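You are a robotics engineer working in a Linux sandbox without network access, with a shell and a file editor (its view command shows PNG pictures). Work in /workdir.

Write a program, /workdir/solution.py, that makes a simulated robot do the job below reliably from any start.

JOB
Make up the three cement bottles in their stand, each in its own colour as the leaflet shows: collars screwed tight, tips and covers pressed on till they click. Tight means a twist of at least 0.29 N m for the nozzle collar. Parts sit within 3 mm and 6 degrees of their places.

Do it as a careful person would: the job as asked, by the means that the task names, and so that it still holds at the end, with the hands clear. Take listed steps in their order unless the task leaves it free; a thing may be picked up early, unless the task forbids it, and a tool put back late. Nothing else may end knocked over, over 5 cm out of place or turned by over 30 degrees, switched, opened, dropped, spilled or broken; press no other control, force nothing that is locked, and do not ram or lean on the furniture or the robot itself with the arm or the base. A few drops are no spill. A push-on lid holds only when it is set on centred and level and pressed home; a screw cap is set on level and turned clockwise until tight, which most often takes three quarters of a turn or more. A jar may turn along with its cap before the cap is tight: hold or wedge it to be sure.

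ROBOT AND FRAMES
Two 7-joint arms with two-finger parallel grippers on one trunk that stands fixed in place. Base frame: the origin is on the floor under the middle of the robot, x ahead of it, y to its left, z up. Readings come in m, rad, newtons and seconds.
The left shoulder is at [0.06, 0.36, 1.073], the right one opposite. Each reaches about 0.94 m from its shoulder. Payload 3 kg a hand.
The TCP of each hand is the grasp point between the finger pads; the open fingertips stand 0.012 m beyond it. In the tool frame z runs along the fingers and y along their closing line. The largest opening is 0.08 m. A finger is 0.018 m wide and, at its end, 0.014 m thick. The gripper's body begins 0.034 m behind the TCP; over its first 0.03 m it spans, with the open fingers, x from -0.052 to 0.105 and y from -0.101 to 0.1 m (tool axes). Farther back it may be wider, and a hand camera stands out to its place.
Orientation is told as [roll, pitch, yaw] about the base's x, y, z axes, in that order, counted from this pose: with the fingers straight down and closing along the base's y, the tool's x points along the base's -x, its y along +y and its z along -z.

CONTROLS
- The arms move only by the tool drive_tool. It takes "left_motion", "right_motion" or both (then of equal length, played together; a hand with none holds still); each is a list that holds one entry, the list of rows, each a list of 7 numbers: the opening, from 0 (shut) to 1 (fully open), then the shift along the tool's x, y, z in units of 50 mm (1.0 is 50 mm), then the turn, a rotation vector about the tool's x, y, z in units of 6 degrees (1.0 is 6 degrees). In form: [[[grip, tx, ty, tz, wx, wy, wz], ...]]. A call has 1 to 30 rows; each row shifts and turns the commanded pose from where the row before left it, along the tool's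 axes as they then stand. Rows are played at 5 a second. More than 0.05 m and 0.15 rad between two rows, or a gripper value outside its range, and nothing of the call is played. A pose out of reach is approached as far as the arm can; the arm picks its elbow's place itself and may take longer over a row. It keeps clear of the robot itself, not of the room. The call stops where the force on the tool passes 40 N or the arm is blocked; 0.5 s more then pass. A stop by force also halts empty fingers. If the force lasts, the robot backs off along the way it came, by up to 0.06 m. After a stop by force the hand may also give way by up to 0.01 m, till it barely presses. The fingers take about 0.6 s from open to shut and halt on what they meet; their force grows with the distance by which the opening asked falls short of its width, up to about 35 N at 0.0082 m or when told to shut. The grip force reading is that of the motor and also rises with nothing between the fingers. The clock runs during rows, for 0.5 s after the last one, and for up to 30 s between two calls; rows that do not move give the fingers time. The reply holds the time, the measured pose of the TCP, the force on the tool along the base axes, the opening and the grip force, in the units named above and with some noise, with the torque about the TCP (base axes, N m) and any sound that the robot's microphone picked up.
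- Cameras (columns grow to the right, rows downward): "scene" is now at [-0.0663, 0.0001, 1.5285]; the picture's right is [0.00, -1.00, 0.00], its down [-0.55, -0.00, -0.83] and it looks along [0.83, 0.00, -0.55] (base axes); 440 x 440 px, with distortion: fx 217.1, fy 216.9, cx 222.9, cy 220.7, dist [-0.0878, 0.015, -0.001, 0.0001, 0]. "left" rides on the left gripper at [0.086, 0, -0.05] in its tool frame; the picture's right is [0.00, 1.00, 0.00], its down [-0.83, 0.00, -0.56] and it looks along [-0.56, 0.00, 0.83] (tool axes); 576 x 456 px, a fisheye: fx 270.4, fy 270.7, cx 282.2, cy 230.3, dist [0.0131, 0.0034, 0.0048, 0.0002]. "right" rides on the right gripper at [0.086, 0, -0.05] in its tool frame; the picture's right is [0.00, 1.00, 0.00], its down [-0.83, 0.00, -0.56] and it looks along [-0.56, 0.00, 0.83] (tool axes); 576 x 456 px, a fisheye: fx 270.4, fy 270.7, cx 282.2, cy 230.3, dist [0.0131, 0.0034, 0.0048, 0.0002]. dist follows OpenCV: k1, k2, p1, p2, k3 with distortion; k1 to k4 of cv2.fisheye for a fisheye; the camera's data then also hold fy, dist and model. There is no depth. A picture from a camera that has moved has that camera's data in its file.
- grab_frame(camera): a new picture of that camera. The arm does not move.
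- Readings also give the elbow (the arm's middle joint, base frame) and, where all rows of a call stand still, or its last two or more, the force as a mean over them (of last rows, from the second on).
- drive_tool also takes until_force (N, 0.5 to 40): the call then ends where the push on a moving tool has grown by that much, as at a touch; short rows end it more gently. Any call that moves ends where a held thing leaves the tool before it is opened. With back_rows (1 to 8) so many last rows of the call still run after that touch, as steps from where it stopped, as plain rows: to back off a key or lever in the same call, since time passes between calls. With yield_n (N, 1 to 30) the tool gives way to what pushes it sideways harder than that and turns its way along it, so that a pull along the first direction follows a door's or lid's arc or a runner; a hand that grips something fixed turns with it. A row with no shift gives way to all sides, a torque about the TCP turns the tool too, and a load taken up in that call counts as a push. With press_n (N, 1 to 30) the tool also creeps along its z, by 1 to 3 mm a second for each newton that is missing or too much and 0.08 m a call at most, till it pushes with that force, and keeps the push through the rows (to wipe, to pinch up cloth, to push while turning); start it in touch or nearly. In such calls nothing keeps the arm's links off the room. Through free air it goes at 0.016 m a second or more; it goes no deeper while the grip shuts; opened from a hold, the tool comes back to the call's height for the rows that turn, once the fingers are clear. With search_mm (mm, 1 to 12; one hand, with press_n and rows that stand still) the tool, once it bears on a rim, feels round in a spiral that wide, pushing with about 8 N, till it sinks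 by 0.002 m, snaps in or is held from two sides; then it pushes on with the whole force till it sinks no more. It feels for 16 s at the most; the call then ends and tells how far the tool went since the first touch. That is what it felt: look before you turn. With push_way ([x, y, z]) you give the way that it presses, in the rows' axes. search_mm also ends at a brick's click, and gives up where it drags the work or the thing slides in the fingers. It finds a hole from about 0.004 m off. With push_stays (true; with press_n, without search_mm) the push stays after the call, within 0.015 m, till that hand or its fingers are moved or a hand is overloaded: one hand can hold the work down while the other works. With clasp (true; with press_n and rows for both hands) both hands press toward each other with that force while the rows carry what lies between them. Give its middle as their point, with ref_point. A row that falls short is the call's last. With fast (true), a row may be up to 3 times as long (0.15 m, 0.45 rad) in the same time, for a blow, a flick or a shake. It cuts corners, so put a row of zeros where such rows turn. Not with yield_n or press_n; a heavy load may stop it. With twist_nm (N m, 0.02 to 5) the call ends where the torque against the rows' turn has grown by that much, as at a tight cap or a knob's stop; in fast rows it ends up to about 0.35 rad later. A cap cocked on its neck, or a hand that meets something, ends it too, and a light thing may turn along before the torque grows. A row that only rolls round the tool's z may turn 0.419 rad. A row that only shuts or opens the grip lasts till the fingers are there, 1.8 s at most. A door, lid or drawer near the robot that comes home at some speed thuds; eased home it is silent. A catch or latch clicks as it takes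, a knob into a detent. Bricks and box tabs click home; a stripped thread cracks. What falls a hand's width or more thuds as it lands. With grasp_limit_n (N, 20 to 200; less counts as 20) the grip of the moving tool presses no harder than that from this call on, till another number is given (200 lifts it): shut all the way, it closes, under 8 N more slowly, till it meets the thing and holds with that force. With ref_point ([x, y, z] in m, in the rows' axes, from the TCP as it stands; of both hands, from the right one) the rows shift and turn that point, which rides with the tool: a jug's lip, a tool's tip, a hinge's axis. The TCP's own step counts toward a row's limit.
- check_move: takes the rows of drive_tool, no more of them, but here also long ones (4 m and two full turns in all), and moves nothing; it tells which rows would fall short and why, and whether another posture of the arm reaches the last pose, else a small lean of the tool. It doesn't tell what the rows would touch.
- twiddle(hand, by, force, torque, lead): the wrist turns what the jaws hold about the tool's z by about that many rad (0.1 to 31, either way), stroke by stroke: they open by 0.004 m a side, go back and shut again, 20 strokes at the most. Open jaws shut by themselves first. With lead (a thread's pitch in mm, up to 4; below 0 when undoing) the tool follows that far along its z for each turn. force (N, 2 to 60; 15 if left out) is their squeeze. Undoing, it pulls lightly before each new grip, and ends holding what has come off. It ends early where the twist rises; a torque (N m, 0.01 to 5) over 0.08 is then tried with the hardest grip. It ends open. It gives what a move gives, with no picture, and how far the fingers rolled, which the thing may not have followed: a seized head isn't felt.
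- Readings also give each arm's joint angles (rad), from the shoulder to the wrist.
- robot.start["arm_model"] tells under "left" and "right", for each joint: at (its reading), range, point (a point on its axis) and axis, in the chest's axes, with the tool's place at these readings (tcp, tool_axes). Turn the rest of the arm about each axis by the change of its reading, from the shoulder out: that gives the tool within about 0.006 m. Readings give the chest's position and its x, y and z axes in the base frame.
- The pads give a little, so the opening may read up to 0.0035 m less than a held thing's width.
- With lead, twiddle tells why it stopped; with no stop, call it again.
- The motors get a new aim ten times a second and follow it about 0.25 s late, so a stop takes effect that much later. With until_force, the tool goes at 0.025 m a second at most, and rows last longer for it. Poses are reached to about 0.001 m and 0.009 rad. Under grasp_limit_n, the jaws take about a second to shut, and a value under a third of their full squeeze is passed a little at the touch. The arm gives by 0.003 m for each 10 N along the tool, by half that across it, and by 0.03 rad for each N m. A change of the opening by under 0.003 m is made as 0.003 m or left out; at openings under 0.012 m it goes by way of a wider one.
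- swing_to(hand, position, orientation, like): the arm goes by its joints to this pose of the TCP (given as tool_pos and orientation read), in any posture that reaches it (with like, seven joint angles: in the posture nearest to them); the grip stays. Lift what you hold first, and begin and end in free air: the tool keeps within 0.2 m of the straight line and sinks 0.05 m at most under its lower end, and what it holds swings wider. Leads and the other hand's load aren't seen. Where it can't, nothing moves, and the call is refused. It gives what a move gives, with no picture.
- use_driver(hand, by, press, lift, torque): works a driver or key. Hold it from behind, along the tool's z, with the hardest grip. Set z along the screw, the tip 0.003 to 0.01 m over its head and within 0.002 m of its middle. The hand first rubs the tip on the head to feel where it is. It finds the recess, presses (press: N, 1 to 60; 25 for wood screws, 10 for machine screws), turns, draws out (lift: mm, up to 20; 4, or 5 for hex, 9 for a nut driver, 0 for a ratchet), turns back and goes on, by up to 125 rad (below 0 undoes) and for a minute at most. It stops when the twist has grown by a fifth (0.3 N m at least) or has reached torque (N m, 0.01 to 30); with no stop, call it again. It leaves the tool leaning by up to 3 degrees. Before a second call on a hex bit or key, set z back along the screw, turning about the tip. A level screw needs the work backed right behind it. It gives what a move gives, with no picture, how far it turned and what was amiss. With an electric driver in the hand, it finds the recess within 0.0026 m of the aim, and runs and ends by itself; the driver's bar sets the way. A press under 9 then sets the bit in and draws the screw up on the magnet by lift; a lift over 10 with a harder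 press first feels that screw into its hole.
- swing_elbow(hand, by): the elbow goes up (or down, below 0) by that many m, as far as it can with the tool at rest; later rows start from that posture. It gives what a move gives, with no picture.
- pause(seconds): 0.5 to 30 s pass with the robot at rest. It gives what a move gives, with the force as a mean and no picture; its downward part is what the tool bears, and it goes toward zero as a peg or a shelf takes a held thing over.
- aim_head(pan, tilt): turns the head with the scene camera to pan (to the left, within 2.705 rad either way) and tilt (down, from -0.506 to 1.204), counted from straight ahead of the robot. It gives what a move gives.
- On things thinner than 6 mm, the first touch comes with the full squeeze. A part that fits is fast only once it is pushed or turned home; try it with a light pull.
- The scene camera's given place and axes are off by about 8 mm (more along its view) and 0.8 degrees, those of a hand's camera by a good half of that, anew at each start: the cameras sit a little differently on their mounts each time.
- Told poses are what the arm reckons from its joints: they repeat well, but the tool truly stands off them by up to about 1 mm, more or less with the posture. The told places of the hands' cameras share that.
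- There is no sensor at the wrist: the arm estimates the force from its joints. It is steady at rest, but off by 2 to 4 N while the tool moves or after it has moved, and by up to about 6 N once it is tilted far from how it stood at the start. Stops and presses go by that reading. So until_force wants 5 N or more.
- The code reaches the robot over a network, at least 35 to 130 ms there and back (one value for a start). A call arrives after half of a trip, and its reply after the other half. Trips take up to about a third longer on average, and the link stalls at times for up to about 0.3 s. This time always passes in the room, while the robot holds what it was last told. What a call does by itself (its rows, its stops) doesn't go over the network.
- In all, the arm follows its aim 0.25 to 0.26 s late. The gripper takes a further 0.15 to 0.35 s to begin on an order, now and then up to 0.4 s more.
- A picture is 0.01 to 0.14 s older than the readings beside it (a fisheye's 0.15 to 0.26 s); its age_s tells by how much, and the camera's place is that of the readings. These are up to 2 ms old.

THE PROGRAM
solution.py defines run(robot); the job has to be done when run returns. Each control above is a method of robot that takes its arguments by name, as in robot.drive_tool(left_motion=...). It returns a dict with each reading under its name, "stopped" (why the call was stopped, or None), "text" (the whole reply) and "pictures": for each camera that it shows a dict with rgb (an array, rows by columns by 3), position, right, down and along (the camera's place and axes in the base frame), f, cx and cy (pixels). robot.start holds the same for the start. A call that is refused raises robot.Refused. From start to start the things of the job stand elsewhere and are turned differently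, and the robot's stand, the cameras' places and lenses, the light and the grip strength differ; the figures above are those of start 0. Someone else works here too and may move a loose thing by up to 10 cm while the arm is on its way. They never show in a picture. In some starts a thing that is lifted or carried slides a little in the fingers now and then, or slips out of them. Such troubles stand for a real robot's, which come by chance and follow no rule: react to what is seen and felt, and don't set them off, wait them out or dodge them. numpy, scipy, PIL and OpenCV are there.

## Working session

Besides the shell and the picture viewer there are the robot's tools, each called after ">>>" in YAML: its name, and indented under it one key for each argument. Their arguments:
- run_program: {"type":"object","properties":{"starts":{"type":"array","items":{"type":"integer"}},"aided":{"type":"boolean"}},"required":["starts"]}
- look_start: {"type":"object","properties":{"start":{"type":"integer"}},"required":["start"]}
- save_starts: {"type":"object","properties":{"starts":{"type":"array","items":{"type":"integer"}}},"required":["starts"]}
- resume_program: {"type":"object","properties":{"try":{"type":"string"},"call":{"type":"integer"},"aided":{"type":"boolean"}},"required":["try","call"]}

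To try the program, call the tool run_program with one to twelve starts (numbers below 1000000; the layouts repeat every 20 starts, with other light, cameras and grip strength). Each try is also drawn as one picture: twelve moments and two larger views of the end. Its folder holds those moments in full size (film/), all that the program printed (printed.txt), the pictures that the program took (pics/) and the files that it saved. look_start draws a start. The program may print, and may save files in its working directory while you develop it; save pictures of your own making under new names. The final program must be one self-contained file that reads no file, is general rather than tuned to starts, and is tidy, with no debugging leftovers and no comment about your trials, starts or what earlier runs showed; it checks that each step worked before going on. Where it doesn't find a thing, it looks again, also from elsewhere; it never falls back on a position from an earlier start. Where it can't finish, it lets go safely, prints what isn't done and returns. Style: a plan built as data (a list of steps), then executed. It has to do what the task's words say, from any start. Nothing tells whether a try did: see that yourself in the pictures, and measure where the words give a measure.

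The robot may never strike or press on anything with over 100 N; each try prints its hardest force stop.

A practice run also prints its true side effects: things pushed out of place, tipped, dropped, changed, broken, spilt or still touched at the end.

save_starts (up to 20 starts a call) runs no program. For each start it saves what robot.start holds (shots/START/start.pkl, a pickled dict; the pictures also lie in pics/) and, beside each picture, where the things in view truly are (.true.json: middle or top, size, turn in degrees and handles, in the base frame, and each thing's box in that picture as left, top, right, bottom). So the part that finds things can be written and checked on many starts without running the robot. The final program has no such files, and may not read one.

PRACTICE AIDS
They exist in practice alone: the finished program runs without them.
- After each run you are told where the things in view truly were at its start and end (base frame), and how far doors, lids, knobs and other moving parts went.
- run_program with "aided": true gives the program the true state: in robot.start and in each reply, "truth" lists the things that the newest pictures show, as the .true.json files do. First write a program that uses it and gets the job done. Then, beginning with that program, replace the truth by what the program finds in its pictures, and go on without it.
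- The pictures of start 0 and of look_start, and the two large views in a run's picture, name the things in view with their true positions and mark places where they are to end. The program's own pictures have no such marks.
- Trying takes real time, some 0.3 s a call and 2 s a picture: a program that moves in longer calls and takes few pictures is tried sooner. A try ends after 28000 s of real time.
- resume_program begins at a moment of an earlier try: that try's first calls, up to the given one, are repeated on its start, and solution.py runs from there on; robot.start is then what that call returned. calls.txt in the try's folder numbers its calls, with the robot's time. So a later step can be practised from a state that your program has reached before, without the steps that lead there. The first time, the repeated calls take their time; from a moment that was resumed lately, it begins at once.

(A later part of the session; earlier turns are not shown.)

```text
   #1208 drive_tool stopped in row 6 (right hand): the force on the tool changed by as much as was asked; the  []
   #1215 drive_tool stopped in row 6 (right hand): the force on the tool changed by as much as was asked; the  []
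      push 7 at [-0.4  0.8 -4.2] F [0.  1.9 3.2] [('yello', [0.757, -0.02, 0.772], 0), ('nozzl', [0.757, -0.02, 0.815], 0), ('dispe', [0.757, -0.02, 0.84], 0), ('tip c', [0.756, -0.02, 0.85], 2)]
      push 10 at [-0.1  0.7 -4.5] F [-0.2  2.4  7.4] [('yello', [0.757, -0.02, 0.772], 0), ('nozzl', [0.757, -0.02, 0.815], 0), ('dispe', [0.757, -0.02, 0.84], 1), ('tip c', [0.756, -0.02, 0.85], 2)]
      push 12 at [-0.   0.8 -4.7] F [-0.1  2.9 10.5] [('yello', [0.757, -0.02, 0.772], 0), ('nozzl', [0.757, -0.02, 0.815], 0), ('dispe', [0.757, -0.02, 0.84], 1), ('tip c', [0.756, -0.02, 0.85], 2)]
      push 14 at [ 0.1  0.9 -5. ] F [ 0.   2.7 13.1] [('yello', [0.757, -0.02, 0.772], 0), ('nozzl', [0.757, -0.02, 0.815], 0), ('dispe', [0.757, -0.02, 0.84], 1), ('tip c', [0.756, -0.02, 0.849], 3)]
   #1227 drive_tool  ['heard: snap']
      push 17 at [ 0.1  0.8 -5.9] F [-0.3  2.9 16.1] [('yello', [0.757, -0.02, 0.772], 0), ('nozzl', [0.757, -0.02, 0.815], 0), ('dispe', [0.757, -0.02, 0.84], 2), ('tip c', [0.756, -0.02, 0.848], 3)]
      push 19 at [ 0.1  1.  -5.9] F [-0.3  2.6 18.4] [('yello', [0.757, -0.02, 0.772], 0), ('nozzl', [0.757, -0.02, 0.815], 0), ('dispe', [0.757, -0.02, 0.84], 2), ('tip c', [0.756, -0.02, 0.848], 3)]
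   #1238 yellow cover ok [757.  -20.4 834.9] moved 2.4 m 0.86 sh 0.91 err [-0.1 -0.4 -0.1] tilt 0.4/1 yaw -92.0
== #1238 t=1492 real 2786 cpu 90: clear the hands
All three bottles are made up.

start 11: the program ran to its end; ended at 1637 s after 1370 calls; force stops 0; side effects: none; picture: runs/030_start11/film.png
truly, at the start (base frame, m): blue-banded bottle middle [0.72, 0.385, 0.766], turned -90.0 degrees; green-banded bottle middle [0.81, 0.33, 0.766], turned -90.0 degrees; yellow-banded bottle middle [0.81, 0.435, 0.766], turned -90.0 degrees; nozzle collar middle [0.83, -0.305, 0.743], turned -90.0 degrees; dispensing tip middle [0.75, -0.235, 0.752], turned -90.0 degrees; tip cover middle [0.68, -0.285, 0.75], turned -90.0 degrees; nozzle collar middle [0.83, -0.185, 0.743], turned -90.0 degrees; dispensing tip middle [0.75, -0.285, 0.752], turned -90.0 degrees; tip cover middle [0.68, -0.235, 0.75], turned -90.0 degrees; nozzle collar middle [0.83, -0.245, 0.743], turned -90.0 degrees; dispensing tip middle [0.75, -0.185, 0.752], turned -90.0 degrees; tip cover middle [0.68, -0.185, 0.75], turned -90.0 degrees; bottle stand middle [0.755, 0.055, 0.742], turned -90.0 degrees; cement bottle board middle [0.75, 0.055, 0.73], turned -90.0 degrees
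truly, at the end (base frame, m): blue-banded bottle middle [0.758, 0.129, 0.772], turned -103.0 degrees; green-banded bottle middle [0.758, 0.054, 0.772], turned -80.0 degrees; yellow-banded bottle middle [0.763, -0.015, 0.781], turned -125.0 degrees; nozzle collar middle [0.758, 0.129, 0.815], turned -147.0 degrees; dispensing tip middle [0.758, 0.129, 0.841], turned -150.0 degrees; tip cover middle [0.72, -0.258, 0.734], turned 166.0 degrees; nozzle collar middle [0.758, 0.054, 0.815], turned -20.0 degrees; dispensing tip middle [0.758, 0.054, 0.84], turned -151.0 degrees; tip cover middle [0.758, 0.054, 0.849], turned -105.0 degrees; nozzle collar middle [0.77, -0.005, 0.823], turned -78.0 degrees; dispensing tip middle [0.626, 0.039, 0.734], turned 117.0 degrees; tip cover middle [0.68, -0.185, 0.75], turned -90.0 degrees; bottle stand middle [0.758, 0.054, 0.742], turned -90.0 degrees
3 real 3236 cpu 82: back off
== #1313 t=1563 real 3236 cpu 82: press the blue cover on
press the blue cover on: no hand can get at the blue cover
== #1313 t=1563 real 3237 cpu 83: back off
== #1313 t=1563 real 3237 cpu 83: clear the hands
== #1315 t=1569 real 3243 cpu 83: press the green cover on
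   grasp green cover right cost 0.09 yaw 45 lean 23 cam -0.39 goal 0 cpu 0.7
   #1323 green cover ok [ 679.8 -234.2  735.4] moved 2.6 m 0.93 sh 0.86 err [-0.4  0.8 -0.6] tilt 0.7/0 yaw -90.0
   grasp green cover right cost 0.06 yaw 45 lean 23 cam -0.39 goal 0 cpu 0.7
   #1336 load False d [ 0.1  0.  -0.3] rot [ 0.1 -0.  -0. ] m 0.29 sh 0.63 w 12.6 | prior err [ 0.1  0.8 -0.8] tilt 0.7/0 yaw -90.0 | fit err [-0.1  0.7 -0.5] tilt 0.8/0 yaw -90.0
   #1343 green tip ok [758.   54.5 822.9] moved 1.4 m 0.85 sh 0.94 err [-0.3  0.5 -1.7] tilt 0.8/0 yaw -151.0
   #1343 load False d [-0.5 -0.   0.2] rot [ 0.1 -0.  -0. ] m 0.32 sh 0.74 w 12.6 | prior err [ 0.1  0.1 -0.4] tilt 0.2/1 yaw -105.0 | fit err [ 0.6  0.3 -0.4] tilt 0.2/1 yaw -105.0
   #1352 load False d [-0.5  0.   0.3] rot [-0.4  0.1  0.2] m 0.32 sh 0.73 w 12.6 | prior err [-0.6  0.  -1. ] tilt 0.2/1 yaw -105.0 | fit err [ 0.   0.3 -1. ] tilt 0.2/1 yaw -105.0
      push 7 at [-0.2 -0.6 -3.5] F [0.4 0.5 5.1] [('green', [0.758, 0.054, 0.772], 0), ('nozzl', [0.758, 0.054, 0.815], 0), ('dispe', [0.758, 0.054, 0.84], 0), ('tip c', [0.758, 0.053, 0.85], 0)]
      push 10 at [-0.5 -0.4 -3.6] F [0.2 1.  7.3] [('green', [0.758, 0.054, 0.772], 0), ('nozzl', [0.758, 0.054, 0.815], 0), ('dispe', [0.757, 0.054, 0.84], 0), ('tip c', [0.757, 0.054, 0.85], 0)]
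      push 12 at [-0.4 -0.3 -3.9] F [-0.1  1.2 11.7] [('green', [0.758, 0.054, 0.772], 0), ('nozzl', [0.758, 0.054, 0.815], 0), ('dispe', [0.758, 0.054, 0.84], 0), ('tip c', [0.758, 0.054, 0.85], 0)]
   #1357 drive_tool  ['heard: snap']
      push 14 at [-0.2 -0.6 -5.1] F [-0.8  1.8 13. ] [('green', [0.758, 0.054, 0.772], 0), ('nozzl', [0.758, 0.054, 0.815], 0), ('dispe', [0.758, 0.054, 0.84], 0), ('tip c', [0.758, 0.054, 0.849], 0)]
      push 16 at [-0.2 -0.7 -5.3] F [-0.5  1.3 16. ] [('green', [0.758, 0.054, 0.772], 0), ('nozzl', [0.758, 0.054, 0.815], 0), ('dispe', [0.758, 0.053, 0.84], 0), ('tip c', [0.758, 0.053, 0.848], 0)]
   #1368 green cover ok [757.   53.8 834.6] moved 0.7 m 0.85 sh 0.90 err [-0.9 -0.1 -0.4] tilt 0.9/0 yaw -105.0
== #1368 t=1631 real 3356 cpu 88: clear the hands
Not done: press the yellow tip on; press the blue cover on; press the yellow cover on

start 12: the program ran to its end; ended at 1335 s after 1151 calls; force stops 0; side effects: none; picture: runs/030_start12/film.png
truly, at the start (base frame, m): blue-banded bottle middle [0.72, 0.385, 0.766], turned -90.0 degrees; green-banded bottle middle [0.81, 0.33, 0.766], turned -90.0 degrees; yellow-banded bottle middle [0.81, 0.435, 0.766], turned -90.0 degrees; nozzle collar middle [0.83, -0.305, 0.743], turned -90.0 degrees; dispensing tip middle [0.75, -0.235, 0.752], turned -90.0 degrees; tip cover middle [0.68, -0.285, 0.75], turned -90.0 degrees; nozzle collar middle [0.83, -0.185, 0.743], turned -90.0 degrees; dispensing tip middle [0.75, -0.285, 0.752], turned -90.0 degrees; tip cover middle [0.68, -0.235, 0.75], turned -90.0 degrees; nozzle collar middle [0.83, -0.245, 0.743], turned -90.0 degrees; dispensing tip middle [0.75, -0.185, 0.752], turned -90.0 degrees; tip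 cover middle [0.68, -0.185, 0.75], turned -90.0 degrees; bottle stand middle [0.755, 0.055, 0.742], turned -90.0 degrees; cement bottle board middle [0.75, 0.055, 0.73], turned -90.0 degrees
truly, at the end (base frame, m): blue-banded bottle middle [0.757, 0.13, 0.772], turned -99.0 degrees; green-banded bottle middle [0.757, 0.055, 0.772], turned -86.0 degrees; yellow-banded bottle middle [0.757, -0.02, 0.772], turned -122.0 degrees; nozzle collar middle [0.757, 0.13, 0.815], turned -168.0 degrees; dispensing tip middle [0.757, 0.13, 0.84], turned -151.0 degrees; tip cover middle [0.757, 0.13, 0.849], turned -105.0 degrees; nozzle collar middle [0.757, 0.055, 0.815], turned -25.0 degrees; dispensing tip middle [0.757, 0.055, 0.84], turned -104.0 degrees; tip cover middle [0.757, 0.055, 0.849], turned -105.0 degrees; nozzle collar middle [0.757, -0.02, 0.815], turned -62.0 degrees; dispensing tip middle [0.757, -0.02, 0.84], turned -177.0 degrees; tip cover middle [0.756, -0.02, 0.849], turned -75.0 degrees; bottle stand middle [0.757, 0.055, 0.742], turned -90.0 degrees
.6] F [ 0.4 -0.2 18.4] [('green', [0.757, 0.055, 0.772], 0), ('nozzl', [0.757, 0.055, 0.815], 0), ('dispe', [0.757, 0.055, 0.84], 1), ('tip c', [0.757, 0.054, 0.848], 1)]
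   #1091 green cover ok [757.1  54.2 834.7] moved 1.4 m 0.85 sh 0.92 err [ 0.3 -0.7 -0.3] tilt 0.9/0 yaw -105.0
== #1091 t=1264 real 2339 cpu 77: press the yellow cover on
   grasp yellow cover right cost 0.01 yaw 15 lean 23 cam -0.39 goal 0 cpu 1.3
   #1099 yellow cover ok [ 679.7 -185.8  735.7] moved 1.0 m 0.97 sh 0.89 err [-0.  -0.6 -0.3] tilt 1.3/0 yaw -90.0
   grasp yellow cover right cost 0.00 yaw 15 lean 23 cam -0.39 goal 0 cpu 1.4
   #1117 load False d [-0.3  0.2  0.3] rot [-0.2 -0.1  0.1] m 0.40 sh 0.85 w 12.2 | prior err [-0.2 -1.   0. ] tilt 1.2/0 yaw -91.0 | fit err [ 0.1 -0.7 -0.1] tilt 1.1/0 yaw -91.0
   #1124 yellow tip ok [756.9 -20.7 823.2] moved 0.3 m 0.82 sh 0.93 err [-0.  -0.6 -1.4] tilt 0.4/1 yaw -177.0
   #1124 load True d [-1.1 -0.   1. ] rot [ 0.3 -0.1 -0.1] m 0.46 sh 0.86 w 12.2 | prior err [ 0.3 -0.1 -0.4] tilt 0.3/1 yaw -76.0 | fit err [ 1.4  0.6 -1. ] tilt 0.1/1 yaw -76.0
   #1133 load False d [ 0.2 -0.1 -0.2] rot [ 0.1 -0.2 -0.1] m 0.48 sh 0.86 w 12.2 | prior err [ 1.7  0.3 -0.5] tilt 0.1/1 yaw -75.0 | fit err [ 1.5  0.2 -0.4] tilt 0.3/1 yaw -75.0
      push 7 at [ 0.3  0.6 -4.1] F [-1.3 -0.7  6.1] [('yello', [0.757, -0.02, 0.772], 0), ('nozzl', [0.756, -0.02, 0.815], 0), ('dispe', [0.756, -0.02, 0.84], 0), ('tip c', [0.756, -0.02, 0.85], 1)]
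      push 10 at [ 0.2  0.6 -4.3] F [-1.1 -0.5  8.7] [('yello', [0.757, -0.02, 0.772], 0), ('nozzl', [0.756, -0.02, 0.815], 0), ('dispe', [0.756, -0.02, 0.84], 0), ('tip c', [0.756, -0.02, 0.85], 2)]
      push 12 at [ 0.6  0.2 -4.4] F [-0.6 -0.3 11.6] [('yello', [0.757, -0.02, 0.772], 0), ('nozzl', [0.757, -0.02, 0.815], 0), ('dispe', [0.757, -0.021, 0.84], 1), ('tip c', [0.756, -0.021, 0.85], 2)]
   #1138 drive_tool  ['heard: snap']
      push 14 at [ 0.3  0.1 -5.4] F [-0.7 -0.3 13. ] [('yello', [0.757, -0.02, 0.772], 0), ('nozzl', [0.757, -0.02, 0.815], 0), ('dispe', [0.756, -0.021, 0.84], 1), ('tip c', [0.756, -0.021, 0.849], 2)]
      push 16 at [ 0.3  0.2 -5.6] F [-1.  -0.3 15.3] [('yello', [0.757, -0.02, 0.772], 0), ('nozzl', [0.757, -0.02, 0.815], 0), ('dispe', [0.756, -0.02, 0.84], 2), ('tip c', [0.756, -0.021, 0.848], 2)]
   #1149 yellow cover ok [757.3 -20.8 834.5] moved 1.6 m 0.88 sh 0.91 err [ 1.3 -0.8 -0.5] tilt 0.3/0 yaw -75.0
== #1149 t=1329 real 2467 cpu 84: clear the hands
All three bottles are made up.

start 13: the program ran to its end; ended at 2015 s after 1760 calls; force stops 0; side effects: none; picture: runs/030_start13/film.png
truly, at the start (base frame, m): blue-banded bottle middle [0.72, 0.385, 0.766], turned -90.0 degrees; green-banded bottle middle [0.81, 0.33, 0.766], turned -90.0 degrees; yellow-banded bottle middle [0.81, 0.435, 0.766], turned -90.0 degrees; nozzle collar middle [0.83, -0.305, 0.743], turned -90.0 degrees; dispensing tip middle [0.75, -0.235, 0.752], turned -90.0 degrees; tip cover middle [0.68, -0.285, 0.75], turned -90.0 degrees; nozzle collar middle [0.83, -0.185, 0.743], turned -90.0 degrees; dispensing tip middle [0.75, -0.285, 0.752], turned -90.0 degrees; tip cover middle [0.68, -0.235, 0.75], turned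 -90.0 degrees; nozzle collar middle [0.83, -0.245, 0.743], turned -90.0 degrees; dispensing tip middle [0.75, -0.185, 0.752], turned -90.0 degrees; tip cover middle [0.68, -0.185, 0.75], turned -90.0 degrees; bottle stand middle [0.755, 0.055, 0.742], turned -90.0 degrees; cement bottle board middle [0.75, 0.055, 0.73], turned -90.0 degrees
truly, at the end (base frame, m): blue-banded bottle middle [0.761, 0.13, 0.772], turned -89.0 degrees; green-banded bottle middle [0.761, 0.055, 0.772], turned -85.0 degrees; yellow-banded bottle middle [0.763, -0.019, 0.772], turned -132.0 degrees; nozzle collar middle [0.761, 0.13, 0.815], turned -136.0 degrees; dispensing tip middle [0.761, 0.13, 0.841], turned -133.0 degrees; tip cover middle [0.761, 0.13, 0.849], turned -104.0 degrees; nozzle collar middle [0.761, 0.055, 0.815], turned -40.0 degrees; dispensing tip middle [0.761, 0.055, 0.841], turned -104.0 degrees; tip cover middle [0.761, 0.055, 0.849], turned -104.0 degrees; nozzle collar middle [0.763, -0.019, 0.815], turned -103.0 degrees; dispensing tip middle [0.762, -0.019, 0.841], turned -116.0 degrees; tip cover middle [0.639, 0.051, 0.742], turned -83.0 degrees; bottle stand middle [0.761, 0.056, 0.742], turned -89.0 degrees
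[-0.6 -0.2 -8. ] F [-4.8 -2.  28.9] [('yello', [0.763, -0.018, 0.772], 1), ('nozzl', [0.764, -0.018, 0.815], 1), ('dispe', [0.763, -0.018, 0.84], 5), ('tip c', [0.754, -0.023, 0.847], 5)]
   #1734 drive_tool stopped in row 7 (right hand): the force on the tool changed by as much as was asked; the  []
      push 7 at [-0.7  0.1 -6.8] F [ 1.6 -0.1  1.2] [('yello', [0.763, -0.019, 0.772], 0), ('nozzl', [0.763, -0.019, 0.815], 0), ('dispe', [0.763, -0.019, 0.841], 0), ('tip c', [0.752, -0.023, 0.849], 4)]
      push 10 at [-0.8  0.1 -7.1] F [ 1.2 -0.1  4.9] [('yello', [0.763, -0.019, 0.772], 0), ('nozzl', [0.763, -0.019, 0.815], 0), ('dispe', [0.763, -0.019, 0.84], 1), ('tip c', [0.752, -0.023, 0.848], 4)]
      push 12 at [-1.4 -0.2 -7.4] F [1.3 0.4 6.9] [('yello', [0.763, -0.019, 0.772], 0), ('nozzl', [0.763, -0.019, 0.815], 0), ('dispe', [0.763, -0.019, 0.84], 2), ('tip c', [0.751, -0.023, 0.848], 4)]
      push 14 at [-1.2  0.  -7.6] F [ 0.2 -0.2  9.8] [('yello', [0.763, -0.019, 0.772], 0), ('nozzl', [0.763, -0.019, 0.815], 0), ('dispe', [0.763, -0.019, 0.84], 3), ('tip c', [0.751, -0.023, 0.848], 4)]
      push 17 at [-1.1  0.  -7.8] F [-0.3 -0.4 12.7] [('yello', [0.763, -0.019, 0.772], 1), ('dispe', [0.763, -0.019, 0.84], 4), ('tip c', [0.752, -0.023, 0.848], 4)]
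      push 20 at [-1.   0.1 -8.1] F [-1.3 -0.7 17.2] [('yello', [0.763, -0.019, 0.772], 1), ('dispe', [0.763, -0.019, 0.84], 5), ('tip c', [0.752, -0.023, 0.847], 5)]
      push 22 at [-1.5  0.2 -8.2] F [-0.7 -1.  19.7] [('yello', [0.763, -0.018, 0.772], 1), ('nozzl', [0.763, -0.018, 0.815], 1), ('dispe', [0.762, -0.018, 0.84], 5), ('tip c', [0.751, -0.023, 0.847], 5)]
      push 24 at [-1.4  0.  -8.4] F [-1.4 -0.7 22.6] [('yello', [0.763, -0.018, 0.772], 1), ('dispe', [0.762, -0.019, 0.84], 6), ('tip c', [0.751, -0.023, 0.847], 5)]
      push 27 at [-1.3  0.2 -8.7] F [-2.9 -1.2 26.6] [('yello', [0.763, -0.018, 0.772], 1), ('dispe', [0.763, -0.018, 0.84], 7), ('tip c', [0.751, -0.023, 0.847], 5)]
      push 30 at [ -1.7   0.2 -10. ] F [-4.6 -1.5 29.1] [('dispe', [0.761, -0.019, 0.839], 17), ('tip c', [0.751, -0.023, 0.846], 5)]
press the yellow cover on: the yellow cover finds no way on to the yellow tip
== #1751 t=1998 real 4616 cpu 106: back off
== #1752 t=1999 real 4622 cpu 106: clear the hands
   #1755 drive_tool stopped in row 8 (right hand): the force on the tool changed by as much as was asked; the  []
== #1760 t=2015 real 4646 cpu 106: clear the hands
Not done: press the yellow cover on

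start 14: the program ran to its end; ended at 1849 s after 1586 calls; force stops 0; side effects: none; picture: runs/030_start14/film.png
truly, at the start (base frame, m): blue-banded bottle middle [0.72, 0.385, 0.766], turned -90.0 degrees; green-banded bottle middle [0.81, 0.33, 0.766], turned -90.0 degrees; yellow-banded bottle middle [0.81, 0.435, 0.766], turned -90.0 degrees; nozzle collar middle [0.83, -0.305, 0.743], turned -90.0 degrees; dispensing tip middle [0.75, -0.235, 0.752], turned -90.0 degrees; tip cover middle [0.68, -0.285, 0.75], turned -90.0 degrees; nozzle collar middle [0.83, -0.185, 0.743], turned -90.0 degrees; dispensing tip middle [0.75, -0.285, 0.752], turned -90.0 degrees; tip cover middle [0.68, -0.235, 0.75], turned -90.0 degrees; nozzle collar middle [0.83, -0.245, 0.743], turned -90.0 degrees; dispensing tip middle [0.75, -0.185, 0.752], turned -90.0 degrees; tip cover middle [0.68, -0.185, 0.75], turned -90.0 degrees; bottle stand middle [0.755, 0.055, 0.742], turned -90.0 degrees; cement bottle board middle [0.75, 0.055, 0.73], turned -90.0 degrees
truly, at the end (base frame, m): blue-banded bottle middle [0.757, 0.131, 0.772], turned -102.0 degrees; green-banded bottle middle [0.759, 0.056, 0.772], turned -82.0 degrees; yellow-banded bottle middle [0.76, -0.019, 0.772], turned -117.0 degrees; nozzle collar middle [0.757, 0.131, 0.815], turned -148.0 degrees; dispensing tip middle [0.757, 0.131, 0.841], turned -150.0 degrees; tip cover middle [0.757, 0.131, 0.849], turned -105.0 degrees; nozzle collar middle [0.759, 0.056, 0.815], turned -7.0 degrees; dispensing tip middle [0.759, 0.056, 0.841], turned -104.0 degrees; tip cover middle [0.759, 0.056, 0.849], turned -105.0 degrees; nozzle collar middle [0.76, -0.019, 0.815], turned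 -87.0 degrees; dispensing tip middle [0.759, -0.019, 0.841], turned -132.0 degrees; tip cover middle [0.639, 0.052, 0.742], turned -82.0 degrees; bottle stand middle [0.758, 0.056, 0.742], turned -90.0 degrees
n row 7 (right hand): the force on the tool changed by as much as was asked; the  []
   #1557 drive_tool stopped in row 7 (right hand): the force on the tool changed by as much as was asked; the  []
   #1564 drive_tool stopped in row 7 (right hand): the force on the tool changed by as much as was asked; the  []
      push 7 at [-0.7 -0.5 -6.9] F [0.3 1.2 0.2] [('yello', [0.76, -0.019, 0.772], 0), ('nozzl', [0.76, -0.019, 0.815], 0), ('dispe', [0.76, -0.019, 0.841], 1), ('tip c', [0.752, -0.025, 0.849], 1)]
      push 10 at [-1.1 -0.4 -7.3] F [0.  0.6 4.3] [('yello', [0.76, -0.019, 0.772], 0), ('nozzl', [0.76, -0.019, 0.815], 0), ('dispe', [0.76, -0.019, 0.84], 1), ('tip c', [0.752, -0.025, 0.849], 1)]
      push 12 at [-1.  -0.2 -7.5] F [-0.2  0.1  6.9] [('yello', [0.76, -0.019, 0.772], 0), ('nozzl', [0.76, -0.019, 0.815], 0), ('dispe', [0.76, -0.019, 0.84], 2), ('tip c', [0.752, -0.025, 0.848], 2)]
      push 14 at [-0.8 -0.2 -7.6] F [-0.3 -0.5  9.8] [('yello', [0.76, -0.019, 0.772], 0), ('nozzl', [0.76, -0.019, 0.815], 0), ('dispe', [0.76, -0.019, 0.84], 2), ('tip c', [0.752, -0.025, 0.848], 2)]
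      push 17 at [-0.9 -0.4 -7.8] F [-0.3 -0.3 12.1] [('yello', [0.76, -0.019, 0.772], 0), ('nozzl', [0.76, -0.019, 0.815], 0), ('dispe', [0.76, -0.019, 0.84], 3), ('tip c', [0.752, -0.025, 0.848], 2)]
      push 20 at [-0.6 -0.7 -8.2] F [-1.3  0.6 16.2] [('yello', [0.76, -0.019, 0.772], 1), ('nozzl', [0.761, -0.019, 0.815], 1), ('dispe', [0.76, -0.019, 0.84], 3), ('tip c', [0.752, -0.025, 0.848], 2)]
      push 22 at [-0.5 -0.7 -8.3] F [-1.9 -0.1 19.2] [('yello', [0.76, -0.019, 0.772], 1), ('nozzl', [0.761, -0.019, 0.815], 1), ('dispe', [0.76, -0.019, 0.84], 3), ('tip c', [0.753, -0.025, 0.848], 2)]
      push 24 at [-0.8 -0.7 -8.5] F [-2.3 -0.3 23.1] [('yello', [0.76, -0.019, 0.772], 1), ('nozzl', [0.761, -0.019, 0.815], 1), ('dispe', [0.76, -0.019, 0.84], 4), ('tip c', [0.752, -0.025, 0.848], 3)]
      push 27 at [-0.8 -0.7 -8.6] F [-2.7 -0.8 26.1] [('yello', [0.76, -0.019, 0.772], 1), ('nozzl', [0.761, -0.019, 0.815], 1), ('dispe', [0.76, -0.019, 0.84], 4), ('tip c', [0.752, -0.025, 0.848], 3)]
press the yellow cover on: the yellow cover finds no way on to the yellow tip
== #1577 t=1831 real 3989 cpu 95: back off
== #1578 t=1833 real 3996 cpu 95: clear the hands
   #1581 drive_tool stopped in row 8 (right hand): the force on the tool changed by as much as was asked; the  []
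== #1586 t=1849 real 4026 cpu 95: clear the hands
Not done: press the yellow cover on

start 15: the program ran to its end; ended at 1321 s after 1161 calls; force stops 0; side effects: none; picture: runs/030_start15/film.png
truly, at the start (base frame, m): blue-banded bottle middle [0.72, 0.385, 0.766], turned -90.0 degrees; green-banded bottle middle [0.81, 0.33, 0.766], turned -90.0 degrees; yellow-banded bottle middle [0.81, 0.435, 0.766], turned -90.0 degrees; nozzle collar middle [0.83, -0.305, 0.743], turned -90.0 degrees; dispensing tip middle [0.75, -0.235, 0.752], turned -90.0 degrees; tip cover middle [0.68, -0.285, 0.75], turned -90.0 degrees; nozzle collar middle [0.83, -0.185, 0.743], turned -90.0 degrees; dispensing tip middle [0.75, -0.285, 0.752], turned -90.0 degrees; tip cover middle [0.68, -0.235, 0.75], turned -90.0 degrees; nozzle collar middle [0.83, -0.245, 0.743], turned -90.0 degrees; dispensing tip middle [0.75, -0.185, 0.752], turned -90.0 degrees; tip cover middle [0.68, -0.185, 0.75], turned -90.0 degrees; bottle stand middle [0.755, 0.055, 0.742], turned -90.0 degrees; cement bottle board middle [0.75, 0.055, 0.73], turned -90.0 degrees
truly, at the end (base frame, m): blue-banded bottle middle [0.758, 0.13, 0.772], turned -94.0 degrees; green-banded bottle middle [0.757, 0.055, 0.772], turned -85.0 degrees; yellow-banded bottle middle [0.758, -0.021, 0.772], turned -128.0 degrees; nozzle collar middle [0.758, 0.13, 0.815], turned -139.0 degrees; dispensing tip middle [0.758, 0.13, 0.84], turned -150.0 degrees; tip cover middle [0.758, 0.13, 0.849], turned -105.0 degrees; nozzle collar middle [0.757, 0.055, 0.815], turned -25.0 degrees; dispensing tip middle [0.757, 0.055, 0.84], turned -150.0 degrees; tip cover middle [0.757, 0.055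, 0.849], turned -106.0 degrees; nozzle collar middle [0.758, -0.021, 0.815], turned -81.0 degrees; dispensing tip middle [0.758, -0.021, 0.84], turned -150.0 degrees; tip cover middle [0.758, -0.021, 0.849], turned -78.0 degrees; bottle stand middle [0.757, 0.055, 0.742], turned -90.0 degrees
err [ 0.4 -0.5 -0.2] tilt 1.8/1 yaw -106.0
== #1094 t=1246 real 2353 cpu 77: press the yellow cover on
   grasp yellow cover right cost 0.01 yaw 15 lean 23 cam -0.39 goal 0 cpu 1.0
   #1102 yellow cover ok [ 679.9 -185.4  736. ] moved 1.7 m 0.86 sh 0.85 err [ 0.1 -0.2 -0. ] tilt 1.1/0 yaw -90.0
   grasp yellow cover right cost 0.00 yaw 15 lean 23 cam -0.39 goal 0 cpu 1.3
   #1116 load False d [-0.7  0.1  0.7] rot [-0.  -0.1  0. ] m 0.41 sh 0.85 w 12.1 | prior err [-0.2 -0.  -0.2] tilt 1.1/1 yaw -92.0 | fit err [ 0.7  0.3 -0.7] tilt 1.0/1 yaw -92.0
   #1123 yellow tip ok [757.9 -21.3 823.5] moved 0.9 m 0.76 sh 0.85 err [-0.1 -0.3 -1.1] tilt 0.0/1 yaw -150.0
   #1123 load True d [-1.9  0.   1.6] rot [ 0.5 -0.  -0.2] m 0.41 sh 0.85 w 12.1 | prior err [ 0.  -0.5  0.1] tilt 0.2/0 yaw -77.0 | fit err [ 2.   0.8 -0.7] tilt 0.7/0 yaw -77.0
   #1132 load False d [ 0.8  0.1 -0.8] rot [-0.4 -0.   0.2] m 0.39 sh 0.84 w 12.1 | prior err [ 2.2  0.9 -0.7] tilt 0.3/1 yaw -77.0 | fit err [ 1.3  0.3 -0.3] tilt 0.7/1 yaw -77.0
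   #1133 drive_tool stopped in row 6 (right hand): the force on the tool changed by as much as was asked; the  []
   #1140 drive_tool stopped in row 6 (right hand): the force on the tool changed by as much as was asked; the  []
      push 7 at [-0.2 -0.1 -4.2] F [-0.9 -0.6  5.8] [('yello', [0.758, -0.021, 0.772], 1), ('nozzl', [0.757, -0.022, 0.815], 1), ('dispe', [0.757, -0.022, 0.84], 1), ('tip c', [0.758, -0.022, 0.85], 1)]
      push 10 at [-0.2 -0.1 -4.4] F [0.  0.2 8. ] [('yello', [0.758, -0.021, 0.772], 0), ('nozzl', [0.758, -0.022, 0.815], 1), ('dispe', [0.758, -0.022, 0.84], 1), ('tip c', [0.758, -0.023, 0.85], 1)]
      push 12 at [ 0.  -0.1 -4.6] F [-0.1 -0.3 10.6] [('yello', [0.758, -0.021, 0.772], 0), ('nozzl', [0.758, -0.022, 0.815], 0), ('dispe', [0.758, -0.022, 0.84], 1), ('tip c', [0.758, -0.023, 0.85], 1)]
   #1148 drive_tool  ['heard: snap']
      push 14 at [-0.1  0.4 -5.6] F [ 0.3 -1.5 14. ] [('yello', [0.758, -0.021, 0.772], 0), ('nozzl', [0.758, -0.022, 0.815], 0), ('dispe', [0.758, -0.022, 0.84], 1), ('tip c', [0.758, -0.022, 0.849], 1)]
      push 16 at [-0.2  0.7 -5.8] F [ 0.4 -1.9 17. ] [('yello', [0.758, -0.021, 0.772], 0), ('nozzl', [0.758, -0.021, 0.815], 0), ('dispe', [0.758, -0.022, 0.84], 1), ('tip c', [0.758, -0.022, 0.848], 1)]
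   #1159 yellow cover ok [757.7 -21.4 834.9] moved 0.8 m 0.84 sh 0.86 err [-0.2 -0.3 -0.2] tilt 0.7/0 yaw -78.0
== #1159 t=1316 real 2505 cpu 84: clear the hands
All three bottles are made up.

start 16: the program ran to its end; ended at 1415 s after 1225 calls; force stops 1, the hardest at 42 N; side effects: bottle yellow tip on the floor; picture: runs/030_start16/film.png
truly, at the start (base frame, m): blue-banded bottle middle [0.72, 0.385, 0.766], turned -90.0 degrees; green-banded bottle middle [0.81, 0.33, 0.766], turned -90.0 degrees; yellow-banded bottle middle [0.81, 0.435, 0.766], turned -90.0 degrees; nozzle collar middle [0.83, -0.305, 0.743], turned -90.0 degrees; dispensing tip middle [0.75, -0.235, 0.752], turned -90.0 degrees; tip cover middle [0.68, -0.285, 0.75], turned -90.0 degrees; nozzle collar middle [0.83, -0.185, 0.743], turned -90.0 degrees; dispensing tip middle [0.75, -0.285, 0.752], turned -90.0 degrees; tip cover middle [0.68, -0.235, 0.75], turned -90.0 degrees; nozzle collar middle [0.83, -0.245, 0.743], turned -90.0 degrees; dispensing tip middle [0.75, -0.185, 0.752], turned -90.0 degrees; tip cover middle [0.68, -0.185, 0.75], turned -90.0 degrees; bottle stand middle [0.755, 0.055, 0.742], turned -90.0 degrees; cement bottle board middle [0.75, 0.055, 0.73], turned -90.0 degrees
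truly, at the end (base frame, m): blue-banded bottle middle [0.758, 0.13, 0.772], turned -97.0 degrees; green-banded bottle middle [0.757, 0.055, 0.772], turned -83.0 degrees; yellow-banded bottle middle [0.654, 0.06, 0.766], turned -123.0 degrees; nozzle collar middle [0.758, 0.13, 0.815], turned -127.0 degrees; dispensing tip middle [0.758, 0.13, 0.84], turned -149.0 degrees; tip cover middle [0.758, 0.13, 0.849], turned -105.0 degrees; nozzle collar middle [0.757, 0.055, 0.815], turned -21.0 degrees; dispensing tip middle [0.757, 0.055, 0.84], turned -105.0 degrees; tip cover middle [0.758, 0.055, 0.849], turned -105.0 degrees; nozzle collar middle [0.654, 0.06, 0.809], turned -93.0 degrees; dispensing tip middle [-0.139, -0.369, 0.006], turned 56.0 degrees; tip cover middle [0.68, -0.185, 0.75], turned -90.0 degrees; bottle stand middle [0.758, 0.055, 0.742], turned -90.0 degrees
0.5] tilt 0.7/0 yaw -105.0
== #1168 t=1347 real 2688 cpu 82: press the green cover on
   grasp green cover right cost 0.07 yaw 45 lean 23 cam -0.39 goal 0 cpu 0.7
   #1176 green cover ok [ 680.9 -234.5  735.5] moved 3.0 m 0.92 sh 0.87 err [ 0.9  0.5 -0.5] tilt 0.2/0 yaw -90.0
   grasp green cover right cost 0.06 yaw 45 lean 23 cam -0.39 goal 0 cpu 0.8
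   #1193 load False d [-0.4  0.  -0.4] rot [ 0.1  0.1 -0.1] m 0.40 sh 0.84 w 12.5 | prior err [ 0.3  0.7 -0.7] tilt 0.1/0 yaw -90.0 | fit err [ 0.4  0.9 -0.2] tilt 0.2/0 yaw -90.0
   #1200 green tip ok [758.3  54.9 823.7] moved 1.1 m 0.83 sh 0.93 err [ 0.3 -0.1 -0.9] tilt 0.2/0 yaw -105.0
   #1200 load False d [-0.5 -0.  -0.4] rot [ 0.5  0.  -0.2] m 0.39 sh 0.86 w 12.5 | prior err [ 0.2  0.3 -1. ] tilt 0.2/0 yaw -105.0 | fit err [ 0.4  0.5 -0.4] tilt 0.7/0 yaw -105.0
   #1206 load False d [-0.3  0.1 -0.5] rot [-0.2 -0.1  0.1] m 0.47 sh 0.86 w 12.5 | prior err [ 0.5  0.1 -0.3] tilt 0.2/0 yaw -105.0 | fit err [0.5 0.1 0.3] tilt 0.1/0 yaw -105.0
      push 7 at [-0.8  0.3 -4.4] F [1.6 1.1 5.7] [('green', [0.758, 0.054, 0.772], 0), ('nozzl', [0.757, 0.055, 0.815], 0), ('dispe', [0.757, 0.055, 0.84], 0), ('tip c', [0.757, 0.055, 0.85], 0)]
      push 10 at [-0.5  0.  -4.5] F [1.3 1.3 8.4] [('green', [0.758, 0.054, 0.772], 0), ('nozzl', [0.758, 0.054, 0.815], 0), ('dispe', [0.757, 0.054, 0.84], 0), ('tip c', [0.757, 0.055, 0.85], 0)]
      push 12 at [-0.4  0.3 -4.6] F [ 0.5  1.4 12.4] [('green', [0.758, 0.054, 0.772], 0), ('nozzl', [0.758, 0.054, 0.815], 0), ('dispe', [0.758, 0.055, 0.84], 0), ('tip c', [0.757, 0.055, 0.85], 0)]
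      push 14 at [-0.5  0.4 -4.9] F [ 0.8  1.3 14.8] [('green', [0.758, 0.055, 0.772], 0), ('nozzl', [0.758, 0.055, 0.815], 0), ('dispe', [0.758, 0.055, 0.84], 1), ('tip c', [0.757, 0.055, 0.85], 0)]
   #1212 drive_tool  ['heard: snap', 'stops so far: 1, the hardest at 42 N']
      push 17 at [-0.6  0.1 -5.9] F [ 0.8  1.2 17.1] [('green', [0.758, 0.055, 0.772], 0), ('nozzl', [0.758, 0.055, 0.815], 0), ('dispe', [0.757, 0.055, 0.84], 1), ('tip c', [0.757, 0.055, 0.848], 1)]
      push 19 at [-0.2  0.3 -6. ] F [ 0.1  0.8 19.5] [('green', [0.758, 0.055, 0.772], 0), ('nozzl', [0.758, 0.055, 0.815], 0), ('dispe', [0.758, 0.055, 0.84], 0), ('tip c', [0.758, 0.055, 0.848], 1)]
   #1223 green cover ok [757.8  54.9 834.7] moved 1.3 m 0.83 sh 0.91 err [-0.1 -0.1 -0.3] tilt 0.7/1 yaw -105.0
== #1223 t=1408 real 2813 cpu 87: clear the hands
Not done: press the yellow tip on; press the yellow cover on

start 17: the program ran to its end; ended at 1481 s after 1269 calls; force stops 1, the hardest at 52 N; side effects: none; picture: runs/030_start17/film.png
truly, at the start (base frame, m): blue-banded bottle middle [0.72, 0.385, 0.766], turned -90.0 degrees; green-banded bottle middle [0.81, 0.33, 0.766], turned -90.0 degrees; yellow-banded bottle middle [0.81, 0.435, 0.766], turned -90.0 degrees; nozzle collar middle [0.83, -0.305, 0.743], turned -90.0 degrees; dispensing tip middle [0.75, -0.235, 0.752], turned -90.0 degrees; tip cover middle [0.68, -0.285, 0.75], turned -90.0 degrees; nozzle collar middle [0.83, -0.185, 0.743], turned -90.0 degrees; dispensing tip middle [0.75, -0.285, 0.752], turned -90.0 degrees; tip cover middle [0.68, -0.235, 0.75], turned -90.0 degrees; nozzle collar middle [0.83, -0.245, 0.743], turned -90.0 degrees; dispensing tip middle [0.75, -0.185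, 0.752], turned -90.0 degrees; tip cover middle [0.68, -0.185, 0.75], turned -90.0 degrees; bottle stand middle [0.755, 0.055, 0.742], turned -90.0 degrees; cement bottle board middle [0.75, 0.055, 0.73], turned -90.0 degrees
truly, at the end (base frame, m): blue-banded bottle middle [0.673, 0.076, 0.766], turned -104.0 degrees; green-banded bottle middle [0.756, 0.055, 0.772], turned -93.0 degrees; yellow-banded bottle middle [0.757, -0.02, 0.772], turned -118.0 degrees; nozzle collar middle [0.673, 0.076, 0.809], turned -150.0 degrees; dispensing tip middle [0.673, 0.076, 0.835], turned -166.0 degrees; tip cover middle [0.68, -0.285, 0.75], turned -90.0 degrees; nozzle collar middle [0.756, 0.055, 0.815], turned -9.0 degrees; dispensing tip middle [0.757, 0.055, 0.841], turned -109.0 degrees; tip cover middle [0.757, 0.055, 0.849], turned -134.0 degrees; nozzle collar middle [0.757, -0.02, 0.815], turned -81.0 degrees; dispensing tip middle [0.757, -0.02, 0.84], turned -105.0 degrees; tip cover middle [0.757, -0.02, 0.849], turned -85.0 degrees; bottle stand middle [0.757, 0.055, 0.742], turned -90.0 degrees
.2/1 yaw -134.0
== #1210 t=1413 real 2792 cpu 79: press the yellow cover on
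   grasp yellow cover right cost 0.03 yaw 30 lean 23 cam -0.39 goal 0 cpu 1.3
   #1218 yellow cover ok [ 680.6 -184.6  735.7] moved 1.1 m 0.98 sh 0.91 err [ 0.9  0.5 -0.3] tilt 1.4/0 yaw -90.0
   grasp yellow cover right cost 0.02 yaw 30 lean 23 cam -0.39 goal 0 cpu 1.0
   #1234 load False d [-0.1  0.  -0.1] rot [ 0.3 -0.  -0.1] m 0.57 sh 0.84 w 12.0 | prior err [ 0.7  0.1 -0.3] tilt 1.4/0 yaw -90.0 | fit err [ 0.7  0.2 -0.1] tilt 1.4/0 yaw -90.0
   #1241 yellow tip ok [757.1 -19.7 823.9] moved 0.6 m 0.84 sh 0.95 err [ 0.2  0.5 -0.7] tilt 1.1/1 yaw -105.0
   #1241 load False d [ 0.   0.1 -0.4] rot [ 0.2 -0.3 -0.1] m 0.65 sh 0.87 w 11.8 | prior err [-0.1  0.2 -0.1] tilt 0.2/2 yaw -86.0 | fit err [-0.4  0.2  0.3] tilt 0.5/2 yaw -86.0
   #1250 load False d [ 0.4 -0.  -0.6] rot [ 0.4 -0.3 -0.2] m 0.65 sh 0.86 w 11.8 | prior err [-0.1  0.8 -1. ] tilt 0.2/2 yaw -85.0 | fit err [-0.7  0.6 -0.6] tilt 0.6/2 yaw -85.0
      push 7 at [-0.3 -0.1 -4.2] F [-1.4 -0.6  6. ] [('yello', [0.757, -0.02, 0.772], 0), ('nozzl', [0.757, -0.02, 0.815], 0), ('dispe', [0.757, -0.02, 0.84], 0), ('tip c', [0.757, -0.02, 0.85], 2)]
      push 10 at [-0.3  0.2 -4.4] F [-1.8 -1.6 10.9] [('yello', [0.757, -0.02, 0.772], 0), ('nozzl', [0.757, -0.02, 0.815], 0), ('dispe', [0.757, -0.02, 0.84], 1), ('tip c', [0.757, -0.02, 0.85], 2)]
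      push 12 at [-0.2  0.4 -4.6] F [-1.1 -1.1 13.7] [('yello', [0.757, -0.02, 0.772], 0), ('nozzl', [0.757, -0.02, 0.815], 0), ('dispe', [0.757, -0.019, 0.84], 1), ('tip c', [0.757, -0.019, 0.85], 2)]
      push 14 at [ 0.4 -0.  -5. ] F [-1.4  0.3 15.4] [('yello', [0.757, -0.02, 0.772], 0), ('nozzl', [0.757, -0.02, 0.815], 0), ('dispe', [0.757, -0.02, 0.84], 0), ('tip c', [0.757, -0.02, 0.85], 2)]
   #1256 drive_tool  ['heard: snap', 'stops so far: 1, the hardest at 52 N']
      push 17 at [-0.2 -0.  -5.9] F [-1.3 -1.7 17.3] [('yello', [0.757, -0.02, 0.772], 0), ('nozzl', [0.757, -0.019, 0.815], 0), ('dispe', [0.757, -0.019, 0.84], 1), ('tip c', [0.757, -0.019, 0.848], 2)]
      push 19 at [-0.  -0.3 -6.1] F [-2.1 -1.8 19.2] [('yello', [0.757, -0.02, 0.772], 0), ('nozzl', [0.758, -0.02, 0.815], 0), ('dispe', [0.757, -0.02, 0.84], 1), ('tip c', [0.757, -0.02, 0.848], 2)]
   #1267 yellow cover ok [756.3 -19.8 835.3] moved 1.4 m 0.85 sh 0.92 err [-0.7  0.2  0.3] tilt 0.3/0 yaw -85.0
== #1267 t=1476 real 2920 cpu 84: clear the hands
Not done: press the blue tip on; press the blue cover on

start 18: the program ran to its end; ended at 1528 s after 1283 calls; force stops 0; side effects: none; picture: runs/030_start18/film.png
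truly, at the start (base frame, m): blue-banded bottle middle [0.72, 0.385, 0.766], turned -90.0 degrees; green-banded bottle middle [0.81, 0.33, 0.766], turned -90.0 degrees; yellow-banded bottle middle [0.81, 0.435, 0.766], turned -90.0 degrees; nozzle collar middle [0.83, -0.305, 0.743], turned -90.0 degrees; dispensing tip middle [0.75, -0.235, 0.752], turned -90.0 degrees; tip cover middle [0.68, -0.285, 0.75], turned -90.0 degrees; nozzle collar middle [0.83, -0.185, 0.743], turned -90.0 degrees; dispensing tip middle [0.75, -0.285, 0.752], turned -90.0 degrees; tip cover middle [0.68, -0.235, 0.75], turned -90.0 degrees; nozzle collar middle [0.83, -0.245, 0.743], turned -90.0 degrees; dispensing tip middle [0.75, -0.185, 0.752], turned -90.0 degrees; tip cover middle [0.68, -0.185, 0.75], turned -90.0 degrees; bottle stand middle [0.755, 0.055, 0.742], turned -90.0 degrees; cement bottle board middle [0.75, 0.055, 0.73], turned -90.0 degrees
truly, at the end (base frame, m): blue-banded bottle middle [0.758, 0.13, 0.772], turned -100.0 degrees; green-banded bottle middle [0.758, 0.055, 0.772], turned -83.0 degrees; yellow-banded bottle middle [0.694, 0.096, 0.749], turned -26.0 degrees; nozzle collar middle [0.758, 0.13, 0.815], turned -145.0 degrees; dispensing tip middle [0.758, 0.13, 0.84], turned -149.0 degrees; tip cover middle [0.758, 0.13, 0.849], turned -104.0 degrees; nozzle collar middle [0.758, 0.055, 0.815], turned -22.0 degrees; dispensing tip middle [0.758, 0.055, 0.84], turned -106.0 degrees; tip cover middle [0.758, 0.055, 0.849], turned -105.0 degrees; nozzle collar middle [0.713, 0.135, 0.749], turned -26.0 degrees; dispensing tip middle [0.635, 0.05, 0.734], turned -52.0 degrees; tip cover middle [0.68, -0.185, 0.75], turned -90.0 degrees; bottle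 stand middle [0.758, 0.055, 0.742], turned -90.0 degrees
 0.88 sh 0.91 err [ 0.2  0.7 -0.6] tilt 0.3/0 yaw -104.0
== #1228 t=1461 real 2785 cpu 81: press the green cover on
   grasp green cover right cost 0.07 yaw 45 lean 23 cam -0.39 goal 0 cpu 0.5
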